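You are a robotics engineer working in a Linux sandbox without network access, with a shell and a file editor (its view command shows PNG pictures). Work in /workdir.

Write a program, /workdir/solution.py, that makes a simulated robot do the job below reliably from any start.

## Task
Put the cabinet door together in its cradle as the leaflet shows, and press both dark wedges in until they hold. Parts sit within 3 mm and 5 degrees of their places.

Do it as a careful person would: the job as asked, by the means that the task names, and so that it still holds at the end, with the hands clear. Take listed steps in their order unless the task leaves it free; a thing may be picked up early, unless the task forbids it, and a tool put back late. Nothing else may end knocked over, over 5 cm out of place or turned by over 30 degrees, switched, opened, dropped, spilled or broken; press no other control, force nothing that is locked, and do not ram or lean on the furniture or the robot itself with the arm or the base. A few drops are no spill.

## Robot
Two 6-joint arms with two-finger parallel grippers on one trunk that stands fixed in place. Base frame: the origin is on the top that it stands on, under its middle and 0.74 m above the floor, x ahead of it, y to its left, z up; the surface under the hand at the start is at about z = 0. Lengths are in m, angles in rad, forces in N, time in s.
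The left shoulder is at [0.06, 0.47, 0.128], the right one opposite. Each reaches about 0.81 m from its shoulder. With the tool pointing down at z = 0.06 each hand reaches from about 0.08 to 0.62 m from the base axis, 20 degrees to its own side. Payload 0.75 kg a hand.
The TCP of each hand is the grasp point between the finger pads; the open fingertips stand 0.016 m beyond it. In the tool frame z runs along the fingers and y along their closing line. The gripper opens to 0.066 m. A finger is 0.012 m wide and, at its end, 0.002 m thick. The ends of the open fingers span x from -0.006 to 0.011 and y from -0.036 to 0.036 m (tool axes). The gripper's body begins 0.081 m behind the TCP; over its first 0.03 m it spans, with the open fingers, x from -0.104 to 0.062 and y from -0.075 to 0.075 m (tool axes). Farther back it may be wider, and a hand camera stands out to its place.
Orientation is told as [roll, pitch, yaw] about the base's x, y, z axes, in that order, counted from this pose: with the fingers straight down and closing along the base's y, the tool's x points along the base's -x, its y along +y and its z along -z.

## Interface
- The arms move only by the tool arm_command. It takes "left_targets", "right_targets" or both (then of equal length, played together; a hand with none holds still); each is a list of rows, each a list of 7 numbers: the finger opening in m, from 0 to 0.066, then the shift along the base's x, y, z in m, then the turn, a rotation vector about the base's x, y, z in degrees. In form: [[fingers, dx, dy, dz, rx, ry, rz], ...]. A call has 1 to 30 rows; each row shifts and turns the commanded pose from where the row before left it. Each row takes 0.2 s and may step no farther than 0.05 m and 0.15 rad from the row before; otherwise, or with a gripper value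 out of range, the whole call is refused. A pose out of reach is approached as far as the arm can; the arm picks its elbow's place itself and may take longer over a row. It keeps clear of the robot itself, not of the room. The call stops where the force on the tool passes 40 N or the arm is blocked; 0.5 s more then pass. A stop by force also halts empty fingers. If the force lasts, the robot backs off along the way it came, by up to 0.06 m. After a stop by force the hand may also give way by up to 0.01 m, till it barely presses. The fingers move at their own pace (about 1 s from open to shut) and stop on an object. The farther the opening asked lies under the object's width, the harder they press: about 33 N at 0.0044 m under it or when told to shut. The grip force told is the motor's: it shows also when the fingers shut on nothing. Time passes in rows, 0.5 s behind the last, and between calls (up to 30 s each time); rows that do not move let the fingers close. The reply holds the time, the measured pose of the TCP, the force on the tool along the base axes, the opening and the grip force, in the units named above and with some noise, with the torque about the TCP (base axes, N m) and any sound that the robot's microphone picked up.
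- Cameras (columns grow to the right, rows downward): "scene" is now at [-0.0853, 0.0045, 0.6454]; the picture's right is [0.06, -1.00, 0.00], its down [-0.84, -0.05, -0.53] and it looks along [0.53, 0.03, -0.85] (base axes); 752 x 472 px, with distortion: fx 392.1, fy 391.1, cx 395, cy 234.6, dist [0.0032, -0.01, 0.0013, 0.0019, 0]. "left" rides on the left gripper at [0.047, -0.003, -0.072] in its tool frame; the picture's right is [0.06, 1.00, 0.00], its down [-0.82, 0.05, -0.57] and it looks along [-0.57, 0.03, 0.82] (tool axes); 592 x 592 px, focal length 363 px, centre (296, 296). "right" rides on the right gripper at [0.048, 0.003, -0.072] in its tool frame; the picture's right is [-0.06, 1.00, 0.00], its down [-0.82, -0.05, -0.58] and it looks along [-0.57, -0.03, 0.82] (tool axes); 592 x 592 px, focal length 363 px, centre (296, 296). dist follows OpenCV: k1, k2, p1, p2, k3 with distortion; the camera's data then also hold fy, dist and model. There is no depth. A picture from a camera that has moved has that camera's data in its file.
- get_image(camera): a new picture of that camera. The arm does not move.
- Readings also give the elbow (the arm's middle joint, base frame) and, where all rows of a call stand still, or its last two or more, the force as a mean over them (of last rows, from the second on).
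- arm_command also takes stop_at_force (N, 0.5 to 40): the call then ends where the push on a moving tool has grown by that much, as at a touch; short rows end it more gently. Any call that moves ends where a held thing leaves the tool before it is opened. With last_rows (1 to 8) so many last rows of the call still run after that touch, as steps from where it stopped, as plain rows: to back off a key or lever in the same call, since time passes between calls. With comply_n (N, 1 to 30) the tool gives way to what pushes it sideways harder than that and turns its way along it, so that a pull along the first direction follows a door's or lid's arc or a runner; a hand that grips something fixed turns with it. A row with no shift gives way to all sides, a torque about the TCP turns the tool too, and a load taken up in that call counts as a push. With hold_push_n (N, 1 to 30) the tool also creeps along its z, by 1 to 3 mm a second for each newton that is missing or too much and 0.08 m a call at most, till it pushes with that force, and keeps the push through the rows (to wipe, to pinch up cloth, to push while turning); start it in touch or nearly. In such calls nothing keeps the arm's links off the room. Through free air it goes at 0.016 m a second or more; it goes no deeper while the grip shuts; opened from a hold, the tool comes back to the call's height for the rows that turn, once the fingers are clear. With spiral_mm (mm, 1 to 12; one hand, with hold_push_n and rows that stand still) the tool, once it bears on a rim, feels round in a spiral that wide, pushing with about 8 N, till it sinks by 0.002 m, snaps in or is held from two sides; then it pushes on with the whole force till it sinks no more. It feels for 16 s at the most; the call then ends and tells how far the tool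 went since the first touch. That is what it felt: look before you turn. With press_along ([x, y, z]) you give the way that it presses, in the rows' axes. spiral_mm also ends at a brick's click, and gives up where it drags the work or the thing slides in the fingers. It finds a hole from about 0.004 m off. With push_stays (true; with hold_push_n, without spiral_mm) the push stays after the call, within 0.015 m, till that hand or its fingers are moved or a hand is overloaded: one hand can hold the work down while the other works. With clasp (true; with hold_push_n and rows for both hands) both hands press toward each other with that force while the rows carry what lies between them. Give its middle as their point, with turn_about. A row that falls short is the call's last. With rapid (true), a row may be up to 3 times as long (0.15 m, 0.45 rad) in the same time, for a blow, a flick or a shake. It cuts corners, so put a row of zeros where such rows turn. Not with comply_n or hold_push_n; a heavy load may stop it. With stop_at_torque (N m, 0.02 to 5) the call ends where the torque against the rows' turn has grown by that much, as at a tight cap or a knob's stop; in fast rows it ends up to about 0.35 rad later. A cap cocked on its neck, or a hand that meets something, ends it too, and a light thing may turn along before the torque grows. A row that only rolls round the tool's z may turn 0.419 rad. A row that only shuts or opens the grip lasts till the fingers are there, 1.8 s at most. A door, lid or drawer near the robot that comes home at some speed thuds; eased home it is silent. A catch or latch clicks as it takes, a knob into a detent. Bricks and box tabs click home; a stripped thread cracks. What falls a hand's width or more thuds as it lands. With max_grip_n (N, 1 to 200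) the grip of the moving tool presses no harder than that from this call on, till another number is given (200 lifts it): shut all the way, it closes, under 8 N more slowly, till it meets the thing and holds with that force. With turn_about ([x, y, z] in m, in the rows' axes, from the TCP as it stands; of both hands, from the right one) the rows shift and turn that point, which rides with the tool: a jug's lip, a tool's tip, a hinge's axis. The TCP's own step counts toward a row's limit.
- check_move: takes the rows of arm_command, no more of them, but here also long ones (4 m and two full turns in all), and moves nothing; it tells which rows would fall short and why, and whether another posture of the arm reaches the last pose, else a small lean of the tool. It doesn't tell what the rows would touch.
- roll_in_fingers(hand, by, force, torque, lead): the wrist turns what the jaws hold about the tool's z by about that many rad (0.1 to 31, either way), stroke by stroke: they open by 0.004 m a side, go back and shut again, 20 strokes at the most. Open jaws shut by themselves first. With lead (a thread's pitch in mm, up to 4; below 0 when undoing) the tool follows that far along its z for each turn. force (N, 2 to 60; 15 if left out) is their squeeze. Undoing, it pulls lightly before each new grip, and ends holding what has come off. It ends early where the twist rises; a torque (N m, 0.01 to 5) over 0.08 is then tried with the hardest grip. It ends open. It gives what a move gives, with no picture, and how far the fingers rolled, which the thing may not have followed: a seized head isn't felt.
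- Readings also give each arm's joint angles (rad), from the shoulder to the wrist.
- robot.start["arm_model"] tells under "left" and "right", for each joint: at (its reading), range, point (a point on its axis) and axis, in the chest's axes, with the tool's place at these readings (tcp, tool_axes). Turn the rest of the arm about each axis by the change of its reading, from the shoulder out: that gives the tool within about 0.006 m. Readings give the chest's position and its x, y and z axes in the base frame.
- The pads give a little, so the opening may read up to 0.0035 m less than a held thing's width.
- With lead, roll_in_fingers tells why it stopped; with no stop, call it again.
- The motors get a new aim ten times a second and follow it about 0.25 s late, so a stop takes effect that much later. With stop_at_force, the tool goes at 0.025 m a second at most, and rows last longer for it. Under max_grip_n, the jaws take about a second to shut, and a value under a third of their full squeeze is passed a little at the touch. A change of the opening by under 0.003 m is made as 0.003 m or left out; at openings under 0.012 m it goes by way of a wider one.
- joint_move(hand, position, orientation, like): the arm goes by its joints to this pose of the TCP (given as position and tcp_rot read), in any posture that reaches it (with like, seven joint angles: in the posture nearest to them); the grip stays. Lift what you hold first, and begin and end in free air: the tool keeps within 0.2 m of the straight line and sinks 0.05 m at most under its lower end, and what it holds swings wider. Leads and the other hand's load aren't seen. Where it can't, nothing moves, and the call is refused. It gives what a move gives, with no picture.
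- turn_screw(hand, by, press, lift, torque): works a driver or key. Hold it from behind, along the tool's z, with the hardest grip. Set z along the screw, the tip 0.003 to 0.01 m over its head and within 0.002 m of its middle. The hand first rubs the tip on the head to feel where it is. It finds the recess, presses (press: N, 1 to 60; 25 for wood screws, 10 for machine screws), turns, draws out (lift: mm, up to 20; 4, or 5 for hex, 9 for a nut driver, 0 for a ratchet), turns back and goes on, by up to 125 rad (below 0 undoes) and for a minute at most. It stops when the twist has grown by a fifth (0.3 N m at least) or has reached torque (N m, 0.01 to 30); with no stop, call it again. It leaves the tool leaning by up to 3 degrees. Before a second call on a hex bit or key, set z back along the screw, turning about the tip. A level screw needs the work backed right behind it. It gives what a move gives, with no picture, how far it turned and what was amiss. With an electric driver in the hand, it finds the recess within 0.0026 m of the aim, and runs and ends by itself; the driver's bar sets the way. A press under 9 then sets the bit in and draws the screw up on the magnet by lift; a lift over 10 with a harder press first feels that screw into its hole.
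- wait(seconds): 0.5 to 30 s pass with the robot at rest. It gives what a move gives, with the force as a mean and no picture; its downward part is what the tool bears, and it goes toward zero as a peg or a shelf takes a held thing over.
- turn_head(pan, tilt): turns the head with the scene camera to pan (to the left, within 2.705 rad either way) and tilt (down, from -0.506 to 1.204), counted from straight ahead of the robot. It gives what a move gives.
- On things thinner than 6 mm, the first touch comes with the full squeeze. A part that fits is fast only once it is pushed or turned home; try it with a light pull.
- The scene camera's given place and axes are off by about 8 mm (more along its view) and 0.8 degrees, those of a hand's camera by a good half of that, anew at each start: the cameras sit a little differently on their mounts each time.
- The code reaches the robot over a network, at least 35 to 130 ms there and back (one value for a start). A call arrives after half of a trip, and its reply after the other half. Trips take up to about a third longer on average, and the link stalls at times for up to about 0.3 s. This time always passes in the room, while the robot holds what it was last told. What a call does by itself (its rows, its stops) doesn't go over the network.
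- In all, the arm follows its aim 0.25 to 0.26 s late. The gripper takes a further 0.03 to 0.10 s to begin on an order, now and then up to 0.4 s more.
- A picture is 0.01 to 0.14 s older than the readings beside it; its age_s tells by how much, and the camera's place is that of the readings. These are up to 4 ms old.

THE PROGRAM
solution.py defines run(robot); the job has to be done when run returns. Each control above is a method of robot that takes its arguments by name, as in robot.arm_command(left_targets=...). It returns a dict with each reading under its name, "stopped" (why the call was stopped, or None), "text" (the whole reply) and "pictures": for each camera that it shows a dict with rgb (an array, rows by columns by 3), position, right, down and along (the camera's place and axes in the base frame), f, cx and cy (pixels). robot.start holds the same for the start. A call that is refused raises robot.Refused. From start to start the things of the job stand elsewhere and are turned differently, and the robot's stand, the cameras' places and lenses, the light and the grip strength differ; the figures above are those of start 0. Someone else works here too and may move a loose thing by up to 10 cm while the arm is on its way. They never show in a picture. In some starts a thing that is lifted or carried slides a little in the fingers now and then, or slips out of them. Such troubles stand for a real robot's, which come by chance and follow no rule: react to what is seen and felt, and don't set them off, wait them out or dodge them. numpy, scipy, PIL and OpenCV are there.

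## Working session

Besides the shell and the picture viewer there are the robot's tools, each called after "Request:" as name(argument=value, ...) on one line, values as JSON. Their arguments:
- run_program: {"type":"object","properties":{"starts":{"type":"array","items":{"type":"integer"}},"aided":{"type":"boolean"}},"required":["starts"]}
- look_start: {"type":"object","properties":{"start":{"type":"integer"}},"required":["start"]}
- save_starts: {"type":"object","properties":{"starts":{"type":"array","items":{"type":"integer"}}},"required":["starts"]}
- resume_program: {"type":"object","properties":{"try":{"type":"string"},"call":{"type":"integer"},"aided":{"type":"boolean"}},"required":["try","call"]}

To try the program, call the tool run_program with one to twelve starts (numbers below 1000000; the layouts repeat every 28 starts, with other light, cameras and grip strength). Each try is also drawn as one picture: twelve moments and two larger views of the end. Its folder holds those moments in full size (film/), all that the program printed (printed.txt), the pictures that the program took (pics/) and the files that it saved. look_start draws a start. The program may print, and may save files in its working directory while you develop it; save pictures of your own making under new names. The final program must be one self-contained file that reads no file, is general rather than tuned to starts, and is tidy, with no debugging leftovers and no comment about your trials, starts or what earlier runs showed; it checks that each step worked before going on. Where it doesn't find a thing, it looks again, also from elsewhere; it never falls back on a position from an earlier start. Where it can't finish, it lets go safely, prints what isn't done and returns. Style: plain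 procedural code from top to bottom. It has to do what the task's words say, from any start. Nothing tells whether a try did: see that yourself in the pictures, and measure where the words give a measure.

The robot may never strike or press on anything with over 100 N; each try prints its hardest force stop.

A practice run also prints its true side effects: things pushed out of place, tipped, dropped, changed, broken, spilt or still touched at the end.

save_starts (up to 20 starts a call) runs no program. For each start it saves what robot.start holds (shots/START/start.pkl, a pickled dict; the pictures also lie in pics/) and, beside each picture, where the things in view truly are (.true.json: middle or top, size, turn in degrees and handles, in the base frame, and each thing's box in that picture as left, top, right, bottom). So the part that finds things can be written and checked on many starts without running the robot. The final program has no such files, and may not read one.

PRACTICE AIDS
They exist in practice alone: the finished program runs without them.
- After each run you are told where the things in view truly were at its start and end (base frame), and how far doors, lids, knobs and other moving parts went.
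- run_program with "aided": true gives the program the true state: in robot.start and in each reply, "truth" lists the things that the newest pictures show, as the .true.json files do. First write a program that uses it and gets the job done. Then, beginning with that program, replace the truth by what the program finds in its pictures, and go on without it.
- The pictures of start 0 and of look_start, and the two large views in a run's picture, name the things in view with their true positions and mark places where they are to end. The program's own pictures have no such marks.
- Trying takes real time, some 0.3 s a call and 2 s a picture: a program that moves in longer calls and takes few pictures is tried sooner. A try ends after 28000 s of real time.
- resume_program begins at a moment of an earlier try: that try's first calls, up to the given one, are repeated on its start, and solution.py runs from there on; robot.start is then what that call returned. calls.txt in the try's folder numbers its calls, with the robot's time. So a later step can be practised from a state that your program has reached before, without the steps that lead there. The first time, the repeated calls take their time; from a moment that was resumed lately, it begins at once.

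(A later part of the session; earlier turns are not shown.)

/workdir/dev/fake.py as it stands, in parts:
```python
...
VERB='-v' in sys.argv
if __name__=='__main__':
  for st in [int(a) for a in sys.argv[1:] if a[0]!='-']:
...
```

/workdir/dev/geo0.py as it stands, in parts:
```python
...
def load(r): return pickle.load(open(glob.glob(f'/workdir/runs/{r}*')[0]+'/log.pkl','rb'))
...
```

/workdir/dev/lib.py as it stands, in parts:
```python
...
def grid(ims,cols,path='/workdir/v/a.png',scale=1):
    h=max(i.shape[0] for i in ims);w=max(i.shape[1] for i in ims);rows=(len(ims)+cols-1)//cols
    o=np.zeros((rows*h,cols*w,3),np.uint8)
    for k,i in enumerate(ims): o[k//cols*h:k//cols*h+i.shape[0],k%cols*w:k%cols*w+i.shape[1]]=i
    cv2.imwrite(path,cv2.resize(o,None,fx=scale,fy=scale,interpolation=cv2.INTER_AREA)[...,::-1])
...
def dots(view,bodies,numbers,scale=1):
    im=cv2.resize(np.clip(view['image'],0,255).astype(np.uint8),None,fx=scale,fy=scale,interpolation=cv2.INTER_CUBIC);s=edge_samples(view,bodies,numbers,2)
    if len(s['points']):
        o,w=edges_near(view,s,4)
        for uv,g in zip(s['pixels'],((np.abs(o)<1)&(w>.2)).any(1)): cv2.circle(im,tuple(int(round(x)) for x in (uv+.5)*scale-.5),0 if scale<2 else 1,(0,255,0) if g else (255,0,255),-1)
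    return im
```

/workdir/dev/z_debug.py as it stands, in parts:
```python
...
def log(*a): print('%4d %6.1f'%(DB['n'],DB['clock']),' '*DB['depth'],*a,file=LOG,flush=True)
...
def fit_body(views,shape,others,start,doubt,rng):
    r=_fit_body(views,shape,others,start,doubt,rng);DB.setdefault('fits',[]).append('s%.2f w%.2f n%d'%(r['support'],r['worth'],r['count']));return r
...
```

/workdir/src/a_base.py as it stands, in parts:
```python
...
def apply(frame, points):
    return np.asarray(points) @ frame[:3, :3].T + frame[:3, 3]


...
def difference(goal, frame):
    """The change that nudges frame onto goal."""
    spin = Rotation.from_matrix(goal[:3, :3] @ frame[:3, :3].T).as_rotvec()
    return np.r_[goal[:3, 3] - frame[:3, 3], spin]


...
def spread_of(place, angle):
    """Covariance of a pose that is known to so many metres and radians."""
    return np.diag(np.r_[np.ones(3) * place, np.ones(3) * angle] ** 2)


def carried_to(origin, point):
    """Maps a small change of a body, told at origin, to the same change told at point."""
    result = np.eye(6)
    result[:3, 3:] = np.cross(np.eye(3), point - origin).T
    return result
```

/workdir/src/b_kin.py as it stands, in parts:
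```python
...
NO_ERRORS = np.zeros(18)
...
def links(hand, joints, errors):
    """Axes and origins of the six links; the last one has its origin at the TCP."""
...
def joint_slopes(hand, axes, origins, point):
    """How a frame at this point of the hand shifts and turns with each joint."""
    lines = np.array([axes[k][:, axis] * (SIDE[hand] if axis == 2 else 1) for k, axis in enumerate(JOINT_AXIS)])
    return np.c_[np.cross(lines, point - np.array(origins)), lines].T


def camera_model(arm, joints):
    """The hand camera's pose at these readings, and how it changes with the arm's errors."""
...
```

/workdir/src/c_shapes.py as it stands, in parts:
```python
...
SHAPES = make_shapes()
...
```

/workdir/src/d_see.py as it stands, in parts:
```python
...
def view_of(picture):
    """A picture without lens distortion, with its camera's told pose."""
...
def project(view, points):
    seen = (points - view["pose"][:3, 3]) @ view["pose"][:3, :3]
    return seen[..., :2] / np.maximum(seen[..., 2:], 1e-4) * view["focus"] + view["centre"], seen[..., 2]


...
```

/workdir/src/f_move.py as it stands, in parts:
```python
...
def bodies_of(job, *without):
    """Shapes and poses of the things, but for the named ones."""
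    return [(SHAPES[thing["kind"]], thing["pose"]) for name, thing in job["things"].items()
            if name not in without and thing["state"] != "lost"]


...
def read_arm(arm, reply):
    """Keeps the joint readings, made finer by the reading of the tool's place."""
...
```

```bash
cd /workdir; cut -c1-210 runs/012_start1/log.txt | head -150
```

```text
   0    0.0  find_jig 
   9    9.7   snap scene  UNFIT
   9    9.7   -> [304.23  28.53]
   9    9.7  survey 
  11   12.3   snap scene s0.96 n248 [-0.1 -0.0 0.0|0.0 -0.0 0.0] 
  15   17.1   snap left s0.91 n377 [-6.1 2.7 -0.6|1.5 1.2 0.6] 
  20   23.1   snap left s0.89 n210 [-9.9 -3.1 2.5|-0.7 0.9 -0.4] 
  25   28.7   snap left s0.90 n337 [-1.6 -1.3 -0.0|0.1 0.1 0.1] 
  32   37.3   snap left s0.81 n317 [1.2 0.7 -0.5|-0.1 0.2 -0.2] 
  35   40.5   snap left s0.85 n359 [-0.3 0.2 0.2|-0.0 -0.2 -0.0] 
  38   43.0   snap left s0.92 n432 [0.3 -0.1 -0.0|0.0 -0.0 -0.0] 
  44   50.3   snap right s0.84 n326 [-11.6 -7.2 2.8|-0.7 -1.7 0.6] 
  48   55.6   snap right s0.89 n415 [-1.8 3.1 5.1|0.2 0.2 -1.2] 
  53   62.4   snap right s0.88 n335 [-3.0 4.1 1.2|-0.3 -0.3 0.1] 
  57   68.2   snap right s0.95 n380 [-1.9 2.9 -0.0|-0.3 -0.1 -0.1] 
  61   71.9   snap right s0.95 n287 [-0.2 0.2 -0.3|-0.1 -0.1 -0.0] 
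  65   76.1   snap right s0.88 n464 [0.2 0.1 -0.1|-0.0 0.0 0.0] 
  67   79.5   find leaflet
  67   79.5    -> score 0.69 s0.79 w0.58 n30 [653.88  18.25  -1.14]
  67   79.5   find upper stile
  67   79.5    -> score 1.16 s0.71 w0.64 n208 [471.8  -79.17  21.44]
  67   79.5   find rail
  67   79.5    -> score 1.09 s0.84 w0.61 n352 [148.62 120.62   9.61]
  67   79.5   find rail
  67   79.5    -> score 1.09 s0.89 w0.68 n251 [321.75 456.56   9.7 ]
  67   79.5   find rail
  67   79.5    -> score 1.06 s0.67 w0.52 n302 [467.46 241.54   9.5 ]
  67   79.5   -> [array([ -7.51,  -0.19,   0.26,   2.65,   3.93,  -5.35,   2.38,   0.75,  -8.2 , -11.31,  17.22,  28.11,  -1.38,  -2.56,  -4.88,   4.36,  -5.5 ,  -0.57]), array([-15.3 ,  -1.  ,   2.  ,  -2.2 , 
  67   79.5  take_one ['rail 1', 'rail 2', 'rail 3']
  69   89.7   snap scene s0.96 n248 [-0.0 -0.0 -0.0|0.0 -0.0 0.0] 
  69   89.7   pick rail 2 left cly ap[0.9 0.  0.5] pin[-4  0  0] cost 0.5
  73   95.6    snap left s0.91 n30 [0.3 -0.8 0.4|0.0 -0.1 -0.0] UNFIT
  74   95.6    snap scene s0.95 n248 [-0.0 -0.0 0.0|-0.0 -0.0 0.0] 
  74   95.6    refit rail 2 True [73, 74] s0.81 w0.60 n170 s0.81 w0.60 n170 s0.81 w0.60 n170 moved [-0.4 1.2 -0.6|-0.2 -0.5 0.1] [321.37 457.73   9.07]
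  74   95.6    close_on 
  74   95.6     settle 
  75   97.2      steer l [-10.9 4.3 -17.5|0.2 0.5 -0.6] miss [0.3 0.1 -0.4|-0.1 -0.1 0.1] F [ 1. -0.  1.]
  75   97.2      -> 0.5
  76   98.0     steer l [-4.8 2.0 -8.3|0.1 0.1 -0.1] miss [0.9 0.0 1.2|0.2 -0.1 -0.3] F [-0. -0.  0.]
  77   98.9     steer l [-5.4 2.0 -9.9|-0.2 0.1 0.3] miss [-0.3 0.3 -0.8|0.2 -0.0 0.3] F [-0. -0.  2.]
  78   99.7     steer l [-4.2 1.8 -7.9|-0.2 0.0 -0.3] miss [0.2 0.9 -0.1|0.2 0.2 0.3] F [ 1. -1.  1.]
  78   99.7     settle 
  78   99.7      -> 0.9
  80  102.9     -> width 0.0443
  81  104.9    steer l [0.0 0.0 65.0|0.0 0.0 0.0] miss [-0.6 -0.0 1.6|-0.1 0.2 -0.1] F [ 0.  1. -2.]
  83  106.0    snap left s0.89 n24 [0.7 -0.9 0.4|0.0 -0.1 -0.0] UNFIT
  84  106.0    snap scene s0.95 n248 [-0.0 -0.0 0.0|0.0 -0.0 -0.0] 
  84  106.0    refit rail 2 True [83, 84] s0.85 w0.56 n136 s0.85 w0.56 n136 s0.86 w0.56 n136 moved [1.1 -0.1 1.2|-0.1 0.1 -0.1] [321.45 459.38  75.95]
  84  106.0  deliver 
  88  110.3   snap scene s0.95 n239 [-0.0 -0.0 -0.0|0.0 -0.0 -0.0] 
  89  110.3   snap left s0.83 n56 [0.2 -0.0 -0.2|0.1 -0.0 -0.0] 
  89  110.3   refit rail 2 True [88, 89] s0.75 w0.61 n115 s0.80 w0.62 n116 s0.79 w0.62 n116 moved [0.0 0.6 0.3|-2.3 -0.0 -1.0] [147.68   2.33 428.45]
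  89  110.3   groove_contrast 
  89  110.3    -> 1.1282179
  93  116.0   snap scene s0.93 n221 [-0.0 -0.0 -0.0|0.0 -0.0 0.0] 
  94  116.0   snap left s0.00 n0 [0.0 0.0 0.0|0.0 0.0 0.0] UNFIT
  94  116.0   refit rail 2 True [93, 94] s0.65 w0.57 n122 s0.63 w0.56 n123 s0.64 w0.57 n123 s0.63 w0.55 n123 s0.63 w0.56 n123 s0.65 w0.57 n122 s0.63 w0.56 n123 s0.63 w0.56 n123 s0.63 w0.56 n123 moved [0.5 0.1 -
  94  116.0   groove_contrast 
  94  116.0    -> 1.2792263
  94  116.0   put rail 2 left seat [304.23  28.53 117.  ] cost 0.1
 102  127.4    snap right s0.96 n136 [-0.2 0.3 1.0|-0.2 -0.0 0.0] 
 104  128.6    snap left s0.00 n0 [0.0 0.0 0.0|0.0 0.0 0.0] UNFIT
 105  128.6    snap scene s0.95 n158 [0.0 -0.0 -0.0|0.0 0.0 -0.0] 
 105  128.6    refit rail 2 True [102, 104, 105] s0.62 w0.59 n68 s0.63 w0.58 n68 s0.63 w0.58 n68 s0.63 w0.58 n68 s0.63 w0.58 n68 s0.79 w0.59 n68 s0.79 w0.59 n67 moved [0.2 -0.1 -0.3|-0.0 0.1 -2.2] seat [1.0 0.6
 105  128.6    settle 
 106  130.6     steer l [-1.1 -0.9 -10.8|0.5 -0.6 2.1] miss [0.7 -0.1 1.5|-0.2 0.2 0.0] F [-1.  2. -1.]
 107  131.5     steer l [-0.7 0.1 -1.5|0.2 -0.2 -0.0] miss [-1.4 0.4 -0.8|-0.1 0.2 0.4] F [-0. -0.  1.]
 108  132.3     steer l [1.4 -0.4 0.8|0.1 -0.2 -0.4] miss [-1.1 0.1 -3.0|0.1 0.2 -0.2] F [ 0. -3. -2.]
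 109  133.1     steer l [1.1 -0.1 3.0|-0.1 -0.2 0.2] miss [1.0 0.3 1.5|0.3 -0.0 0.2] F [ 0.  1. -2.]
 110  133.8     steer l [-1.0 -0.3 -1.5|-0.3 0.0 -0.2] miss [-0.5 -0.1 -0.7|-0.2 0.0 0.1] F [ 1. -4. -2.]
 110  133.8     -> 1.0
 112  134.9    snap left s0.00 n0 [0.0 0.0 0.0|0.0 0.0 0.0] UNFIT
 113  134.9    snap right s0.96 n134 [0.4 -0.0 0.3|-0.1 0.0 0.1] 
 114  134.9    snap scene s0.95 n157 [0.0 -0.0 -0.0|0.0 0.0 0.0] 
 114  134.9    refit rail 2 True [112, 113, 114] s0.67 w0.57 n61 s0.65 w0.57 n62 s0.66 w0.57 n62 s0.66 w0.57 n62 s0.69 w0.56 n61 s0.65 w0.57 n62 s0.71 w0.57 n63 moved [-0.3 0.2 -0.0|0.1 0.0 0.9] seat [-1.0 0.1 
 114  134.9    settle 
 115  136.7     steer l [1.0 0.0 0.7|0.1 -0.1 -0.9] miss [-0.6 -0.7 -2.5|0.2 0.1 0.1] F [ 0. -3. -2.]
 116  137.5     steer l [0.6 0.7 2.5|-0.2 -0.1 -0.1] miss [0.1 -0.0 -0.6|0.2 0.1 -0.1] F [-0. -4. -1.]
 116  137.5     -> 0.7
 118  138.6    snap left s0.00 n0 [0.0 0.0 0.0|0.0 0.0 0.0] UNFIT
 119  138.6    snap right s0.97 n132 [0.3 0.0 0.3|-0.0 -0.0 0.0] 
 120  138.6    snap scene s0.95 n157 [-0.0 -0.0 -0.0|0.0 0.0 0.0] 
 120  138.6    refit rail 2 True [118, 119, 120] s0.74 w0.63 n62 s0.77 w0.61 n61 s0.77 w0.61 n61 moved [-0.6 0.3 -0.6|0.2 -0.0 1.8] seat [-0.5 0.6 45.9|0.3 0.0 1.7]
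 120  138.6    settle 
 121  140.1     steer l [0.4 -0.3 1.1|-0.3 -0.0 -1.7] miss [0.5 -0.3 1.6|-0.1 0.1 -0.2] F [ 1. -4. -1.]
 122  140.9     steer l [-0.5 0.3 -1.6|0.1 -0.1 0.2] miss [-0.1 1.1 1.1|-0.1 -0.0 0.1] F [-0. -1. -0.]
 123  141.7     steer l [0.1 -1.1 -1.1|0.1 0.0 -0.1] miss [-0.6 -0.9 0.5|-0.1 -0.2 -0.0] F [ 0.  4. -1.]
 124  142.5     steer l [0.6 0.9 -0.5|0.1 0.2 0.0] miss [-0.6 -1.2 -2.0|0.1 0.4 -0.2] F [ 0. -3. -2.]
 125  143.2     steer l [0.6 1.2 2.0|-0.1 -0.4 0.2] miss [-0.0 1.4 -0.5|0.3 0.1 0.1] F [ 1. -4. -2.]
 125  143.2     -> 2.0
 127  144.3    snap left s0.00 n0 [0.0 0.0 0.0|0.0 0.0 0.0] UNFIT
 128  144.3    snap right s0.96 n132 [0.2 -0.0 0.2|-0.0 -0.0 0.1] 
 129  144.3    snap scene s0.95 n158 [0.0 -0.0 -0.0|0.0 -0.0 -0.0] 
 129  144.3    refit rail 2 True [127, 128, 129] s0.75 w0.63 n60 s0.75 w0.63 n60 s0.75 w0.62 n60 moved [0.0 -0.0 0.1|0.0 0.1 0.2] seat [-0.0 1.6 46.7|0.3 0.2 0.3]
 129  144.3    lower 
 130  145.8     steer l [-0.0 -1.6 -4.7|-0.3 -0.2 -0.3] miss [1.0 0.0 3.0|-0.4 -0.1 0.4] F [ 0.  0. -0.]
 131  146.5     steer l [-1.0 -0.0 -5.0|0.4 0.1 -0.4] miss [-0.6 -0.8 0.3|-0.1 -0.3 -0.3] F [-1. -1. -1.]
 132  147.3     steer l [0.6 0.8 -5.0|0.1 0.3 0.3] miss [-0.5 0.5 0.6|-0.2 0.1 0.0] F [-1. -0.  0.]
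 133  148.3     steer l [0.5 -0.5 -12.0|0.2 -0.1 -0.0] miss [2.1 -0.4 10.0|-0.4 -1.2 -0.1] F [-1.  2.  8.]
 134  149.3     steer l [-2.1 0.4 -11.8|0.4 1.2 0.1] miss [3.1 0.1 11.3|-0.8 -1.5 0.1] F [-1.  3. 13.]
 135  150.3     steer l [-3.1 -0.1 -11.8|0.8 1.5 -0.1] miss [3.5 -0.1 11.7|-0.7 -1.5 0.0] F [-1.  3. 11.]
 137  151.3    snap left s0.00 n0 [0.0 0.0 0.0|0.0 0.0 0.0] UNFIT
 138  151.3    snap right s0.95 n130 [0.1 -0.1 0.4|-0.1 -0.0 -0.0] 
 139  151.3    snap scene s0.95 n162 [0.0 -0.0 0.0|0.0 -0.0 -0.0] 
 139  151.3    refit rail 2 True [137, 138, 139] s0.72 w0.59 n58 s0.72 w0.59 n58 s0.72 w0.59 n58 moved [-0.3 0.1 -0.1|-0.1 3.6 0.2] seat [3.3 -0.2 33.4|-0.8 2.1 0.2]
 140  153.2    steer l [0.0 0.0 22.5|0.0 0.0 0.0] miss [-0.8 -0.9 -0.0|-0.1 0.4 -0.0] F [ 0. -0. -3.]
 140  153.2    settle 
 141  154.1     steer l [-2.7 1.0 -9.1|0.9 -2.5 -0.1] miss [-0.1 -0.6 2.5|-0.2 0.0 0.2] F [ 0.  1. -0.]
 142  154.9     steer l [0.1 0.6 -2.5|0.2 -0.0 -0.2] miss [-0.8 -2.0 -0.9|-0.1 0.0 -0.3] F [ 0. -2. -0.]
 143  155.7     steer l [0.8 2.0 0.9|0.1 -0.0 0.3] miss [-0.3 1.7 -3.0|0.6 -0.1 -0.1] F [-0. -3. -1.]
 144  156.4     steer l [0.3 -1.7 3.0|-0.6 0.1 0.1] miss [-0.3 0.6 0.1|0.1 0.3 0.3] F [ 1.  0. -3.]
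 145  157.2     steer l [0.3 -0.6 -0.1|-0.1 -0.3 -0.3] miss [0.5 0.1 2.0|-0.4 -0.3 0.3] F [-0. -2. -2.]
 145  157.2     -> 2.4
 147  158.3    snap left s0.00 n0 [0.0 0.0 0.0|0.0 0.0 0.0] UNFIT
 148  158.3    snap right s0.96 n131 [0.1 -0.0 0.3|-0.0 -0.0 0.0] 
 149  158.3    snap scene s0.95 n155 [0.0 0.0 -0.0|0.0 -0.0 -0.0] 
 149  158.3    refit rail 2 True [147, 148, 149] s0.76 w0.58 n63 s0.76 w0.58 n63 s0.76 w0.58 n63 moved [-0.1 -0.0 -0.1|-0.0 -0.3 -0.0] seat [0.7 0.5 48.3|-0.5 -0.6 0.3]
 149  158.3    settle 
 150  159.8     steer l [-0.6 -0.5 -1.2|0.5 0.6 -0.3] miss [0.1 -0.4 0.5|-0.2 -0.2 -0.1] F [ 0. -1. -2.]
 151  160.6     steer l [-0.1 0.4 -0.5|0.2 0.2 0.1] miss [-0.7 -0.1 0.7|-0.2 0.2 -0.1] F [-0. -1. -2.]
 152  161.4     steer l [0.7 0.1 -0.7|0.2 -0.2 0.1] miss [0.2 0.2 1.6|0.1 0.1 -0.1] F [-1.  2. -1.]
 153  162.2     steer l [-0.2 -0.2 -1.6|-0.1 -0.1 0.1] miss [0.2 0.1 1.1|-0.1 -0.4 0.2] F [ 0.  3. -0.]
 154  162.9     steer l [-0.2 -0.1 -1.1|0.1 0.4 -0.2] miss [-0.5 -1.5 -1.0|0.2 0.0 -0.4] F [-2.  2. -1.]
 154  162.9     -> 1.6
 156  164.0    snap left s0.00 n0 [0.0 0.0 0.0|0.0 0.0 0.0] UNFIT
 157  164.0    snap right s0.94 n134 [0.1 0.0 0.2|-0.0 -0.0 0.0] 
 158  164.0    snap scene s0.94 n155 [0.0 -0.0 -0.0|0.0 0.0 0.0] 
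 158  164.0    refit rail 2 True [156, 157, 158] s0.78 w0.64 n64 s0.73 w0.60 n61 s0.74 w0.57 n62 moved [0.1 0.0 1.5|0.2 0.1 0.1] seat [-0.2 -1.6 47.5|0.3 0.2 -0.4]
 158  164.0    settle 
 159  165.5     steer l [0.1 1.5 -0.5|-0.3 -0.2 0.4] miss [0.6 1.0 -1.0|0.3 0.1 0.3] F [ 1. -4. -1.]
 160  166.3     steer l [-0.6 -1.0 1.0|-0.3 -0.1 -0.3] miss [-0.1 1.2 -2.0|0.2 0.1 0.1] F [ 1. -3. -2.]
 161  167.2     steer l [0.1 -1.2 2.0|-0.2 -0.1 -0.1] miss [-0.3 -0.6 0.5|-0.0 -0.3 -0.3] F [ 0. -1. -2.]
 162  168.0     steer l [0.3 0.6 -0.5|0.0 0.3 0.3] miss [-0.6 -0.4 0.5|-0.1 0.0 -0.1] F [ 1. -1. -1.]
 163  168.8     steer l [0.6 0.4 -0.5|0.1 -0.0 0.1] miss [0.9 0.9 0.6|0.2 0.2 0.2] F [-0.  3. -1.]
 163  168.8     -> 1.6
 165  169.9    snap left s0.00 n0 [0.0 0.0 0.0|0.0 0.0 0.0] UNFIT
 166  169.9    snap right s0.95 n132 [0.1 -0.1 0.3|-0.0 -0.0 0.0] 
 167  169.9    snap scene s0.94 n159 [-0.0 -0.0 0.0|-0.0 0.0 0.0] 
 167  169.9    refit rail 2 True [165, 166, 167] s0.65 w0.56 n59 s0.65 w0.56 n59 s0.65 w0.56 n59 s0.65 w0.56 n59 s0.77 w0.60 n61 moved [-0.1 0.0 -0.2|-0.1 -0.0 0.1] seat [0.9 1.0 47.5|0.1 0.2 0.2]
 167  169.9    lower 
 168  171.7     steer l [-0.9 -1.0 -5.5|-0.1 -0.2 -0.2] miss [0.3 -0.3 1.5|-0.1 0.4 -0.2] F [-1. -1.  0.]
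 169  172.5     steer l [-0.3 0.3 -5.0|0.1 -0.4 0.2] miss [-0.3 0.4 -1.4|0.1 0.2 0.0] F [ 1. -1.  0.]
 170  173.6     steer l [0.3 -0.4 -12.0|-0.1 -0.2 -0.0] miss [-0.5 0.2 -1.1|0.3 -0.2 -0.2] F [1. 2. 0.]
 171  174.6     steer l [0.5 -0.2 -12.0|-0.3 0.2 0.2] miss [-0.6 0.4 -1.1|0.2 0.1 -0.3] F [-1.  0. -0.]
 172  175.6     steer l [0.6 -0.4 -11.9|-0.2 -0.1 0.3] miss [0.1 0.5 0.9|0.2 -0.1 -0.3] F [-3.  2.  5.]
 174  176.7    snap left s0.73 n8 [0.0 0.0 -0.1|-0.1 -0.0 -0.0] UNFIT
 175  176.7    snap right s0.95 n127 [0.0 -0.0 0.2|-0.0 -0.0 0.1] 
 176  176.7    snap scene s0.95 n168 [0.0 -0.0 -0.0|0.0 -0.0 -0.0] 
 176  176.7    refit rail 2 True [174, 175, 176] s0.73 w0.62 n38 s0.71 w0.62 n38 s0.71 w0.62 n38 moved [0.4 -0.1 -0.9|0.1 0.4 -0.1] seat [0.4 0.4 -0.9|0.2 0.2 -0.4]
 178  180.6    steer l [-40.4 -0.0 19.9|0.0 0.0 0.0] miss [0.2 -0.5 0.5|-0.2 -0.0 -0.3] F [ 0. -1. -1.]
```

```bash
cd /workdir; cut -c1-230 runs/012_start1/log.txt | tail -n +151 | grep -v "steer\|snap scene" | head -50; cat > /tmp/t.py <<'E'
exec(open('/workdir/dev/lib.py').read())
L=pickle.load(open('runs/012_start1/log.pkl','rb'))['calls']
prev=None
for n,k,a,rep,aims in L:
    arm={'hand':'left'};read_arm(arm,rep);q=arm['joints']
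    if 100<n<172 and (k=='wait' or 'left_targets' in a or a.get('hand')=='left'):
        aim,lead=aims['left']
        print(n,k[:4],'daim',((aim-pa)*1000).round(0),'dq',((q-prev)*1000).round(0),'aim-q',((aim-q)*1000).round(0),'lead',(lead*1000).round(0))
    prev=q;pa=aims['left'][0]
E
python /tmp/t.py | sed 's/\. / /g;s/\.\]/]/g'
```

```text
 178  180.6    check_placed 
 180  181.7     snap left s0.81 n13 [-0.3 -0.2 -0.5|-0.1 -0.1 -0.0] UNFIT
 181  181.7     snap right s0.94 n127 [0.1 0.0 0.2|-0.0 -0.0 0.1] 
 182  181.7     refit rail 2 True [180, 181, 182] s0.74 w0.66 n65 s0.86 w0.64 n67 s0.86 w0.64 n67 moved [0.8 -0.5 1.0|-0.2 -0.2 -1.9] seat [1.1 -0.1 0.0|0.0 0.0 -2.3]
 182  181.7  take_one ['rail 1', 'rail 3']
 190  191.4   pick rail 1 right cly ap[ 0.9  0.  -0.5] pin[-4  0  0] cost 0.5
 191  191.4    REFUSED joint_move it found no way there; nothing moved
 199  201.5    snap right s0.00 n0 [0.0 0.0 0.0|0.0 0.0 0.0] UNFIT
 200  201.5    refit rail 1 True [199, 200] s0.84 w0.63 n176 s0.85 w0.64 n176 s0.85 w0.63 n176 moved [-0.3 -1.7 -0.8|-0.2 -0.2 -0.0] [148.29 118.9    8.83]
 200  201.5    close_on 
 200  201.5     settle 
 203  204.4      -> 0.9
 206  206.9     settle 
 209  209.3      -> 3.0
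 211  212.0     -> width 0.0446
 214  215.1    snap right s0.00 n0 [0.0 0.0 0.0|0.0 0.0 0.0] UNFIT
 215  215.1    refit rail 1 True [214, 215] s0.84 w0.56 n138 s0.84 w0.56 n138 s0.84 w0.56 n138 moved [0.7 -1.3 0.5|0.3 0.2 -0.5] [146.3  115.08  66.06]
 215  215.1  deliver 
 220  219.8   snap right s0.83 n15 [0.6 0.0 0.2|-0.0 -0.1 -0.0] UNFIT
 220  219.8   refit rail 1 True [219, 220] s0.69 w0.53 n129 s0.73 w0.57 n129 s0.69 w0.55 n128 s0.68 w0.53 n130 s0.69 w0.53 n129 s0.70 w0.56 n128 s0.70 w0.56 n129 s0.73 w0.55 n128 s0.70 w0.56 n129 moved [0.4 0.1 0.4|0.3 0.3 0.5] [1
 220  219.8   groove_contrast 
 220  219.8    -> 0.98198414
 222  224.6   !! the right arm did not get to its posture
 222  224.6  deliver 
 223  224.6   REFUSED joint_move it found no way there; nothing moved
 228  228.9   snap right s0.00 n0 [0.0 0.0 0.0|0.0 0.0 0.0] UNFIT
 228  228.9   refit rail 1 False [227, 228] s0.50 w0.43 n122 s0.47 w0.48 n125 s0.47 w0.48 n125 s0.47 w0.48 n125 s0.46 w0.48 n125 s0.47 w0.48 n125 s0.45 w0.48 n125 s0.45 w0.47 n125 s0.47 w0.48 n125 moved [0.0 0.0 0.0|0.0 0.0 0.0] [
 228  228.9   !! the rail can't be made out in the hand
 228  228.9  deliver 
 232  232.9   snap right s0.00 n0 [0.0 0.0 0.0|0.0 0.0 0.0] UNFIT
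 232  232.9   refit rail 1 False [231, 232] s0.49 w0.46 n131 s0.48 w0.47 n131 s0.48 w0.47 n131 s0.48 w0.47 n131 s0.48 w0.47 n131 s0.49 w0.48 n131 s0.48 w0.48 n132 s0.48 w0.47 n131 s0.48 w0.47 n131 moved [0.0 0.0 0.0|0.0 0.0 0.0] [
 232  232.9   !! the rail can't be made out in the hand
 235  240.0  end
101 wait daim [0 0 0 0 0 0] dq [ 0 -0  0  0  0  0] aim-q [  5  -9  -7 -10   4   5] lead [  0 -19 -13   0   0   0]
103 wait daim [0 0 0 0 0 0] dq [ 0  0  0 -0  0  0] aim-q [  4 -10  -7 -10   3   5] lead [  0 -19 -13   0   0   0]
106 arm_ daim [  8  39 -31  -2  33  34] dq [  5  37 -21  -2  32  30] aim-q [  7  -7 -17 -10   4  10] lead [  0 -19 -13   0   0   0]
107 arm_ daim [ 2  2 18  0  1  4] dq [4 4 1 2 7 9] aim-q [  5  -9  -1 -12  -2   5] lead [  1 -19 -10   0   0   2]
108 arm_ daim [-13 -21   2  -0  -8 -14] dq [ -1  -1   9  -4 -11   0] aim-q [ -7 -30  -8  -8   2  -9] lead [ -0 -19 -10   0   0   0]
109 arm_ daim [ -2  -1 -20  -2  10  -5] dq [ -3   0 -14  -0  11 -14] aim-q [ -5 -31 -14 -10   0   0] lead [ -0 -19 -14  -2   3   0]
110 arm_ daim [ 12  -1  19  -1 -10  18] dq [ 3 -1  8 -1 -7 15] aim-q [  5 -31  -3  -9  -3   3] lead [  0 -19  -9  -2  -0   3]
111 wait daim [0 0 0 0 0 0] dq [ 0 -0  0  0 -0  0] aim-q [  4 -31  -4  -9  -3   3] lead [ -1 -19 -11  -2   0   0]
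115 arm_ daim [-12  -9  13  -6 -17 -13] dq [ -1  -2  11  -6 -15  -3] aim-q [ -7 -37  -1 -10  -4  -7] lead [ -1 -19 -11  -2   0   0]
116 arm_ daim [-1 -6  2 -1 -1 -2] dq [-2 -5  2  0 -2 -5] aim-q [ -6 -38  -1 -11  -4  -4] lead [ -1 -23 -10  -4   0  -1]
117 wait daim [0 0 0 0 0 0] dq [-0 -1  1 -0 -1  0] aim-q [ -6 -37  -2 -11  -3  -4] lead [ -1 -25 -10  -4   0   1]
121 arm_ daim [ -2 -18  25 -11 -33  -2] dq [ -4 -21  24 -10 -36  -7] aim-q [ -5 -34  -1 -12  -0   1] lead [ -1 -25 -10  -4   0   1]
122 arm_ daim [12 23  1 -1  9 13] dq [ 2 -1  5 -2  4  8] aim-q [  5 -10  -5 -12   4   6] lead [  0 -24 -10  -6   2   4]
123 arm_ daim [ -0   4 -19   0  -8 -12] dq [ 2  6 -6 -2  1  0] aim-q [  3 -11 -17  -9  -4  -6] lead [  0 -24 -12  -6   1   2]
124 arm_ daim [-10 -23  17   9  -2  -3] dq [-2  2  0  9 -7 -7] aim-q [ -5 -36  -0  -9   1  -2] lead [  0 -23 -10  -6   1   2]
125 arm_ daim [  0  -3   2 -10  10  14] dq [-0 -5  6 -4  7  2] aim-q [ -4 -34  -4 -15   4  11] lead [  1 -23 -10 -10   3   3]
126 wait daim [0 0 0 0 0 0] dq [-0 -1  1 -0 -0  0] aim-q [ -4 -33  -5 -14   4  11] lead [  1 -23 -11 -10   2   4]
130 arm_ daim [  1  26   9  -9 -18  17] dq [-1  5  0 -7 -7 18] aim-q [ -2 -12   4 -16  -7  10] lead [  1 -23 -11 -10   2   4]
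131 arm_ daim [10  4 11 -4 -6  5] dq [  4   4  12 -10  -9   8] aim-q [  4 -12   2 -10  -3   7] lead [  1 -23 -11 -10   2   4]
132 arm_ daim [-10   6   5   6  -4  11] dq [-2  3  7  3 -4 11] aim-q [-5 -9 -1 -8 -3  7] lead [  1 -23 -11 -10   2   4]
133 arm_ daim [ -1  19  13 -17 -13  30] dq [ -1   9   7 -28  -4  26] aim-q [ -5   2   5   4 -11  11] lead [  1 -23 -11 -10   2   4]
134 arm_ daim [ 0  7  7  9 -4  7] dq [-1  1  4 -7 -1 12] aim-q [ -3   8   8  19 -14   7] lead [  1 -23 -11 -10   2   4]
135 arm_ daim [ 11   1   1  -0  -1 -11] dq [-1  0  0 -2 -2  0] aim-q [  8   9   8  21 -13  -4] lead [  1 -23 -11 -10   2   4]
136 wait daim [0 0 0 0 0 0] dq [ 0  0 -0 -0 -0  0] aim-q [  8   9   8  21 -13  -4] lead [  1 -23 -11 -10   2   4]
140 arm_ daim [  0 -70 -61  -5  43 -61] dq [  1 -29 -38  27  24 -66] aim-q [  7 -33 -14 -11   6   1] lead [  1 -23 -11 -10   2   4]
141 arm_ daim [ 15  38  41 -54  11  59] dq [ 15  18  22 -48  16  47] aim-q [  7 -13   5 -17   1  12] lead [  1 -23 -11 -10   2   4]
142 arm_ daim [ -0   1   8  -4 -10   3] dq [ 1  4  6 -5 -9  5] aim-q [  5 -16   7 -16   0  11] lead [  1 -24  -8 -12  -1   5]
143 arm_ daim [-11 -20   2   9   9 -13] dq [-1 -2 12 -2  4  0] aim-q [ -5 -34  -3  -5   5  -2] lead [  1 -24  -5 -12   2   5]
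144 arm_ daim [ -1  -1 -23   3  -0  -2] dq [ -1  -1 -14  11   5  -7] aim-q [ -4 -34 -12 -13   0   4] lead [  1 -24  -8 -12   1   5]
145 arm_ daim [  0  -0  18 -13  -7  14] dq [  0  -1   2 -11  -1  12] aim-q [ -4 -33   4 -15  -5   6] lead [  1 -24  -6 -14   1   8]
146 wait daim [0 0 0 0 0 0] dq [-1  1  1  0 -0  2] aim-q [ -4 -34   3 -15  -5   4] lead [  1 -24  -6 -13   1   4]
150 arm_ daim [ -1  -0 -18  15  -5 -20] dq [ -0  -1  -1   6  -6 -10] aim-q [ -4 -33 -14  -5  -4  -6] lead [  1 -24  -6 -13   1   4]
151 arm_ daim [-0  1 -1  4 10 -5] dq [ 1 -2 -1  7  0 -5] aim-q [ -5 -30 -15  -8   5  -6] lead [  1 -24  -6 -11   1   2]
152 arm_ daim [ -1  19  -0 -10   1   0] dq [-2 -1 -1 -0 -0 -7] aim-q [ -4 -10 -14 -18   7   2] lead [  1 -24  -6 -12   1   1]
153 arm_ daim [11  4  0 -3  1 12] dq [ 2  5 -0 -9  7 12] aim-q [  5 -11 -14 -12   2   2] lead [  1 -24  -6 -12   1   1]
154 arm_ daim [-11  -1   1  12 -11 -13] dq [  0   2   0   5 -10  -9] aim-q [ -6 -13 -13  -5   0  -2] lead [ -0 -23  -6 -10  -1  -2]
155 wait daim [0 0 0 0 0 0] dq [-1 -0 -0  1 -1  0] aim-q [ -6 -13 -12  -6   1  -2] lead [ -0 -23  -6  -9   2   1]
159 arm_ daim [  0 -20  21 -11   6  22] dq [-2  1  5 -1  6 10] aim-q [ -4 -34   3 -16   1  10] lead [ -0 -23  -6  -9   2   1]
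160 arm_ daim [11 -2  1 -3 -9  3] dq [ 1 -2  6 -1 -4  6] aim-q [  6 -34  -3 -17  -3   7] lead [ -0 -23  -6  -9  -0   2]
161 arm_ daim [  1  -0 -16  -0   1 -13] dq [ 2 -1 -2 -8 -2  0] aim-q [  4 -33 -16  -9  -1  -6] lead [ -0 -23  -6  -9   0   2]
162 arm_ daim [-11   1  -3  12   7  -3] dq [-0 -0 -3  7  1 -2] aim-q [ -6 -32 -16  -4   5  -6] lead [ -0 -23  -7  -7   0   2]
163 arm_ daim [-1 20  0 -0  1 -1] dq [-4 -0 -2  5  3 -9] aim-q [ -4 -12 -14 -10   3   2] lead [ -0 -23  -7  -8   0   1]
164 wait daim [0 0 0 0 0 0] dq [-0 -0 -0  0 -0  0] aim-q [ -3 -12 -14 -10   3   2] lead [  1 -23  -7  -8  -1   1]
168 arm_ daim [ 12   8  23 -10 -14  22] dq [  1   3   7  -2 -13   9] aim-q [  8  -7   2 -18   2  15] lead [  1 -23  -7  -8  -1   1]
169 arm_ daim [ 2 10  6 -6  3 15] dq [ 2 11  9 -7  1 19] aim-q [  8  -7  -0 -17   4  11] lead [  1 -23  -7  -8  -1   1]
170 arm_ daim [ -0  19  15 -11 -20  36] dq [  1  20  20 -19 -13  37] aim-q [  7  -8  -4 -10  -3  10] lead [  1 -23  -7  -8  -1   1]
171 arm_ daim [-12  20  15  -8 -12  34] dq [ -1  19  15  -7 -15  33] aim-q [ -5  -7  -5 -10  -0  10] lead [  1 -23  -7  -8  -1   1]
```

```bash
cd /workdir; cat > /tmp/t.py <<'E'
exec(open('/workdir/dev/lib.py').read())
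L=pickle.load(open('runs/012_start1/log.pkl','rb'))['calls']
D=[];Tq=[];N=[]
for n,k,a,rep,aims in L:
    arm={'hand':'left'};read_arm(arm,rep);q=arm['joints']
    if 104<n<172:
        aim,lead=aims['left'];ax,o=links('left',q,NO_ERRORS);J=joint_slopes('left',ax,o,o[5])
        D.append(aim-q);Tq.append(J.T@np.r_[rep['left_contact_force'],rep['left_torque']]);N.append(n)
D=np.array(D)*1000;Tq=np.array(Tq)
for j in range(6):
    p=np.polyfit(Tq[:,j],D[:,j],1);print(j,p,'res',np.std(D[:,j]-np.polyval(p,Tq[:,j])),'range',Tq[:,j].min().round(2),Tq[:,j].max().round(2))
for n,d,t in list(zip(N,D,Tq))[:22]: print(n,d.round(0),t.round(2))
E
python /tmp/t.py | sed 's/\. / /g;s/\.\]/]/g'
```

```text
0 [-4.278  0.22 ] res 4.953454486894601 range -1.18 1.02
1 [ -6.156 -19.939] res 9.28003210104071 range -5.83 1.4
2 [-6.309 -5.304] res 5.323204309767817 range -3.14 1.11
3 [-14.539  -9.024] res 5.000213759277887 range -1.79 0.47
4 [-3.868 -1.433] res 4.531260356378887 range -0.9 1.34
5 [-57.625   2.234] res 5.526360677156835 range -0.23 0.06
106 [  7  -7 -17 -10   4  10] [-0.21  0.2   0.69  0.26  0.37 -0.03]
107 [  5  -9  -1 -12  -2   5] [ 0.1  -0.31 -0.3  -0.09 -0.04  0.06]
108 [ -7 -30  -8  -8   2  -9] [ 0.58  0.83 -0.29  0.06 -0.7   0.02]
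109 [ -5 -31 -14 -10   0   0] [-0.2   0.91  0.7   0.3   0.04  0.02]
110 [  5 -31  -3  -9  -3   3] [ 0.57  0.92 -0.48 -0.01 -0.88 -0  ]
111 [  4 -31  -4  -9  -3   3] [ 0.74  0.53 -0.5  -0.05 -0.7  -0.04]
115 [ -7 -37  -1 -10  -4  -7] [ 0.75  1.07 -0.09  0.19 -0.68  0.03]
116 [ -6 -38  -1 -11  -4  -4] [ 1.02  0.63 -0.5   0.08 -0.83  0.04]
117 [ -6 -37  -2 -11  -3  -4] [ 0.69  1.07 -0.16  0.13 -0.78  0.02]
121 [ -5 -34  -1 -12  -0   1] [ 0.66  0.85 -0.47 -0.05 -0.82  0.01]
122 [  5 -10  -5 -12   4   6] [ 0.36  0.25 -0.02  0.13 -0.24  0.01]
123 [  3 -11 -17  -9  -4  -6] [-1.18  0.28  1.11  0.35  0.74  0.01]
124 [ -5 -36  -0  -9   1  -2] [ 0.51  0.77 -0.15  0.07 -0.58  0.03]
125 [ -4 -34  -4 -15   4  11] [ 0.64  1.03 -0.29  0.07 -0.85 -0.02]
126 [ -4 -33  -5 -14   4  11] [ 0.95  0.53 -0.71 -0.14 -0.9  -0.04]
130 [ -2 -12   4 -16  -7  10] [-0.24  0.07  0.08  0.01  0.06 -0.01]
131 [  4 -12   2 -10  -3   7] [ 0.56  0.44  0.08  0.11 -0.23 -0.03]
132 [-5 -9 -1 -8 -3  7] [ 0.37 -0.02 -0.01 -0.04 -0   -0.07]
133 [ -5   2   5   4 -11  11] [-0   -3.76 -1.7  -0.93  0.91 -0.19]
134 [ -3   8   8  19 -14   7] [-0.25 -5.83 -2.86 -1.66  1.34 -0.23]
135 [  8   9   8  21 -13  -4] [-0.34 -5.41 -2.75 -1.6   1.14 -0.05]
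136 [  8   9   8  21 -13  -4] [-0.55 -5.78 -3.14 -1.79  1.13  0.05]
```

```bash
cd /workdir; cat > dev/ov.py <<'E'
# overlay: python dev/ov.py RUN thing n1 n2 ... [-z scale] : crops round the thing with edge samples
exec(open('/workdir/dev/lib.py').read())
from PIL import Image
def load_view(run,n,L=None):
    L=L or pickle.load(open(f'/workdir/runs/{run}/log.pkl','rb'))
    v=dict([v for v in L['views'] if v['n']==n][0])
    fs=sorted(glob.glob(f'/workdir/runs/{run}/pics/[0-9]*_*.png'),key=lambda f:int(os.path.basename(f).split('_')[0]))
    fs=[f for f in fs if not os.path.basename(f).startswith('000')]
    f=fs[[u['n'] for u in L['views']].index(n)+len(fs)-len(L['views'])]
    j=json.load(open(f[:-4]+'.json'));j['rgb']=np.array(Image.open(f).convert('RGB'))
    v['image']=view_of(j)['image'];v['robot']=[(SHAPES[k],T) for k,T in v['robot']];return v
if __name__=='__main__':
    run,name=sys.argv[1:3];ims=[];L=pickle.load(open(f'/workdir/runs/{run}/log.pkl','rb'))
    for n in [int(a) for a in sys.argv[3:] if a[0]!='-']:
        v=load_view(run,n,L);job={'things':v['things']}
        if name=='all': im=dots(v,bodies_of(job),range(len(bodies_of(job))));ims.append(im);continue
        t=v['things'][name];B=[(SHAPES[t['kind']],t['pose'])]+bodies_of(job,name)
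        px,d=project(v,apply(t['pose'],B[0][0]['points']));px=np.clip(px[d>.02],0,v['size']-1)
        c=(px.min(0)+px.max(0))/2;r=max(np.ptp(px,axis=0).max()/2+15,40);s=240/r
        S=max(1,int(np.ceil(s)));im=dots(v,B,[0],S) if '-raw' not in sys.argv else cv2.resize(np.clip(v['image'],0,255).astype(np.uint8),None,fx=S,fy=S,interpolation=cv2.INTER_CUBIC)
        im=cv2.warpAffine(im,np.array([[s/S,0,240-s*c[0]],[0,s/S,240-s*c[1]]]),(480,480));ims.append(im)
    grid(ims,min(len(ims),3))
E
python - <<'E'
exec(open('/workdir/dev/lib.py').read())
L=pickle.load(open('runs/012_start1/log.pkl','rb'))['calls']
for n,k,a,rep,aims in L:
    if k=='joint_move' and (188<n<200 or 215<n<227): print(n,np.delete(a['like'],2).round(2),np.delete(rep[a['hand']+'_joint angles'],2).round(2),rep['clock'])
E
ls runs/012_start1/pics | tail -4; cat runs/012_start1/pics/$(ls runs/012_start1/pics | tail -2|head -1) | tr -d ' \n'; grep -n -i "refus" runs/012_start1/calls.txt; tail -3 runs/012_start1/calls.txt; python dev/ov.py 012_start1 "rail 1" 219 227 228
```

```text
192 [ 0.   -0.81  1.3   0.    1.9  -0.  ] [ 0.01 -0.81  1.32 -0.    1.91  0.  ] 194.3
193 [ 0.   -1.03  1.02  0.    1.9  -0.  ] [-0.   -1.03  1.03  0.    1.91 -0.01] 195.4
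194 [ 0.42 -0.5   1.12  0.21  1.56  0.68] [ 0.42 -0.5   1.12  0.22  1.57  0.67] 196.8
195 [0.85 0.02 1.22 0.43 1.22 1.37] [0.85 0.03 1.22 0.42 1.23 1.36] 198.1
196 [1.28 0.54 1.32 0.64 0.87 2.06] [1.28 0.55 1.33 0.63 0.87 2.06] 199.5
197 [1.22 0.64 1.23 0.54 0.99 1.99] [1.22 0.65 1.25 0.54 0.98 1.99] 200.4
216 [1.41 0.28 0.97 0.28 1.13 1.85] [1.41 0.31 0.99 0.28 1.13 1.86] 216.9
217 [1.1  0.13 1.08 0.68 1.56 0.38] [1.11 0.17 1.08 0.66 1.56 0.38] 218.7
221 [ 1.1  -0.01  1.44  0.22  0.77 -0.27] [ 1.1   0.02  1.44  0.22  0.78 -0.26] 222.9
222 [ 1.09 -0.18  1.81 -0.22 -0.02 -0.92] [ 1.09 -0.15  1.81 -0.35 -0.01 -0.8 ] 224.6
224 [ 1.13 -0.13  1.87 -0.52 -0.44  0.18] [ 1.13 -0.12  1.87 -0.53 -0.43  0.18] 226.4
225 [ 1.17 -0.09  1.94 -0.69 -0.86  1.15] [ 1.17 -0.09  1.94 -0.69 -0.85  1.15] 227.8
249_scene.json
249_scene.png
250_right.json
250_right.png
{"position":[0.1807,0.0678,0.351],"right":[-0.773,-0.583,0.2502],"down":[0.6234,-0.7712,0.1294],"along":[0.1174,0.256,0.9595],"f":363.4,"cx":296.0,"cy":296.0,"age_s":0.071}231 236.0 s joint_move
232 238.0 s joint_move
233 240.0 s joint_move
```

View /workdir/v/a.png

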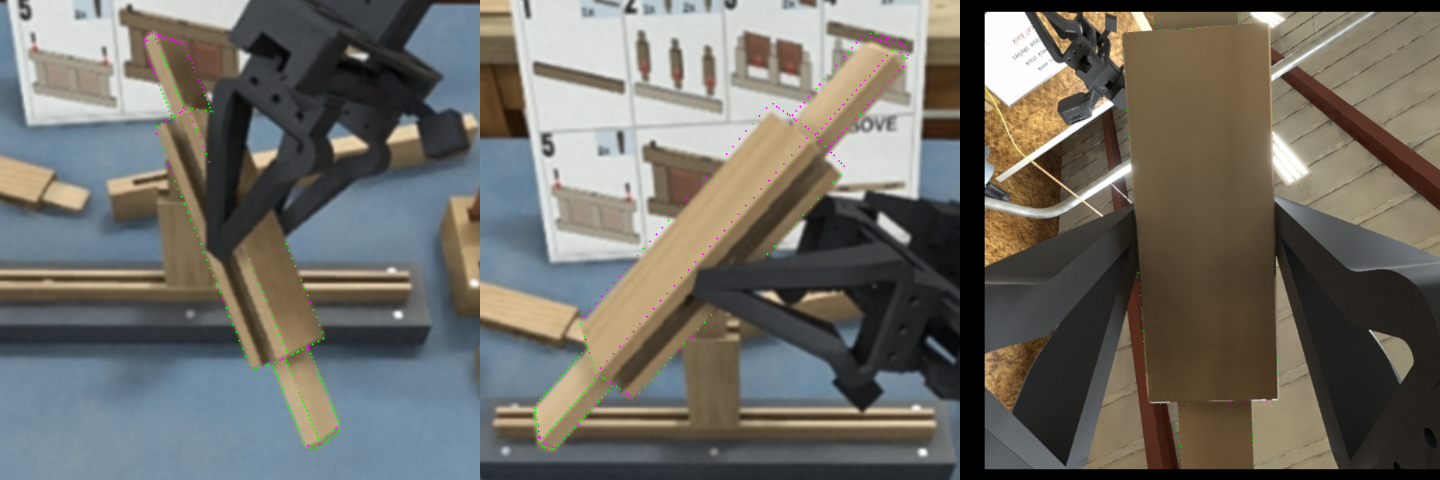

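```bash
cd /workdir; cat > /tmp/t.py <<'E'
__name__='x';exec(open('/workdir/dev/ov.py').read())
rng=np.random.default_rng(0)
for run in ('012_start1','012_start13'):
  L=pickle.load(open(f'runs/{run}/log.pkl','rb'));V=L['views']
  job=pickle.load(open(sorted(glob.glob(f'runs/{run}/ck_*'))[-1],'rb'))
  for a,b in zip(V,V[1:]):
    held=[k for k,t in b['things'].items() if t['state']=='held']
    if a['camera']=='scene' and b['camera']!='scene' and b['n']==a['n']+1 and held:
        name=held[0];t=b['things'][name];va,vb=load_view(run,a['n'],L),load_view(run,b['n'],L);O=bodies_of({'things':b['things']},name)
        rep=[c for c in L['calls'] if c[0]<a['n']][-1][3];arm=job['arms'][b['camera']];read_arm(arm,rep)
        cam,sl=camera_model(arm,arm['joints']);vb['pose']=cam
        fb=fit_body([vb],SHAPES['rail'],O,t['pose'],spread_of(.002,.02),rng)
        fa=fit_body([va],SHAPES['rail'],O,fb['pose'],spread_of(.003,.02),rng)
        c=carried_to(cam[:3,3],t['pose'][:3,3])@sl;sd=np.sqrt(np.diag(c@arm['doubt']@c.T));d=difference(fa['pose'],fb['pose'])
        print(run,a['n'],b['camera'],arm['joints'].round(1),'s %.2f %.2f'%(fa['support'],fb['support']),(d[:3]*1000).round(1),np.degrees(d[3:]).round(1),'sd',(sd[:3]*1000).round(1),np.degrees(sd[3:]).round(1))
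E
python /tmp/t.py; grep -v "steer\|snap" runs/012_start13/log.txt | grep "groove\|->\|put\|hand_over\|pick\|!!\|REF\|TEXT" | grep -A1 "groove\|put\|hand_over\|pick\|!!\|REF\|TEXT" | grep -v "^--" | cut -c1-150
```

```text
012_start1 88 left [ 1.1 -0.   1.2  0.7  1.2  0.6] s 0.79 0.86 [-0.1  0.7  0.4] [0.3 0.  0.1] sd [2.1 1.1 1.1] [0.2 0.2 0.1]
012_start1 93 left [ 1.1 -0.4  1.9  1.2  0.7 -2.7] s 0.67 0.75 [ 1.   1.5 -0.6] [ 0.1 -0.1  0.5] sd [1.9 1.2 2. ] [0.2 0.2 0.2]
012_start1 219 right [1.1 0.2 1.1 0.7 1.6 0.4] s 0.67 0.89 [ 1.  -0.5 -0. ] [0.6 0.5 0.1] sd [1.  0.7 0.6] [0.1 0.1 0. ]
012_start1 227 right [ 1.2 -0.1  1.9 -0.7 -0.8  1.2] s 0.75 0.50 [ 0.5  0.2 -3.4] [-0.2  0.2 -0.3] sd [1.1 1.1 1.9] [0.1 0.1 0.2]
012_start1 231 right [ 1.2  0.4  1.4 -0.5 -1.3  1.1] s 0.87 0.00 [ 1.5  1.3 -3.8] [-0.2  0.3 -0.2] sd [1.3 1.  2.1] [0.1 0.1 0.3]
012_start13 87 left [ 1.2 -0.7  2.   0.5  0.6 -2.2] s 0.89 0.82 [ 1.7 -0.8  0.4] [ 0.3 -0.1  0. ] sd [0.7 0.6 0.6] [0.1 0.1 0. ]
012_start13 92 left [ 1.7 -0.5  1.8 -0.7  0.8  2.1] s 0.88 0.47 [ 0.9 -0.6  0.2] [ 0.7 -0.2 -0.8] sd [0.7 0.6 0.4] [0.1 0.1 0.1]
012_start13 162 right [ 1.   0.8  0.8  1.8  1.6 -0.8] s 0.83 0.86 [ 1.4 -0.8  0.5] [-0.2 -0.  -0.4] sd [0.8 0.4 0.8] [0.1 0.1 0.1]
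012_start13 167 right [1.  0.1 1.3 1.2 1.2 2.2] s 0.93 0.66 [ 1.2 -1.7  1.1] [ 0.   0.2 -0.3] sd [1.  0.5 0.7] [0.1 0.1 0.1]
012_start13 248 left [ 1.3 -0.2  1.3  0.1  1.4 -2.4] s 0.78 0.55 [ 2.2 -0.6  0.5] [-0.4  0.1  0. ] sd [0.8 0.6 0.5] [0.1 0.1 0. ]
012_start13 253 left [1.3 0.1 1.2 0.2 0.8 0.7] s 0.92 0.70 [ 2.4 -0.7  0.6] [-0.2  0.6 -0.6] sd [0.6 0.6 0.4] [0.1 0.1 0. ]
  67   89.6   pick rail 2 left cly ap[ 0.9  0.  -0.5] pin[-4  0  0] cost 0.5
  73   97.2      -> 1.5
  88  111.7   groove_contrast 
  88  111.7    -> -0.0037984848
  93  118.2   groove_contrast 
  93  118.2    -> 1.005486
  93  118.2   put rail 2 left seat [302.5  187.62 117.  ] cost 0.1
 107  131.5     -> 0.9
 136  156.5   pick rail 1 right cly ap[0.7 0.  0.7] pin[ -4   0 -48] cost 1.6
 144  165.5      -> 1.3
 158  178.7   REFUSED joint_move it found no way there; nothing moved
 163  182.8   groove_contrast 
 163  182.8    -> 0.019919395
 168  188.5   groove_contrast 
 168  188.5    -> 0.731832
 168  188.5   put rail 1 right seat [ 301.98 -112.38  117.  ] cost 0.0
 184  207.3     -> 3.4
 226  240.0   pick rail 3 left cly ap[1.  0.  0.3] pin[-4  0 16] cost 2.1
 233  248.2      -> 1.0
 249  263.4   groove_contrast 
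 249  263.4    -> 0.70933723
 254  269.4   groove_contrast 
 254  269.4    -> 0.90892696
 254  269.4   hand_over to right clx ap[-0.   0.5  0.9] pin[  0   0 -16]
 267  283.2      -> 1.3
 284  300.3   put rail 3 right seat [302.24  37.62 117.  ] cost 0.0
 299  314.7     -> 1.7
```

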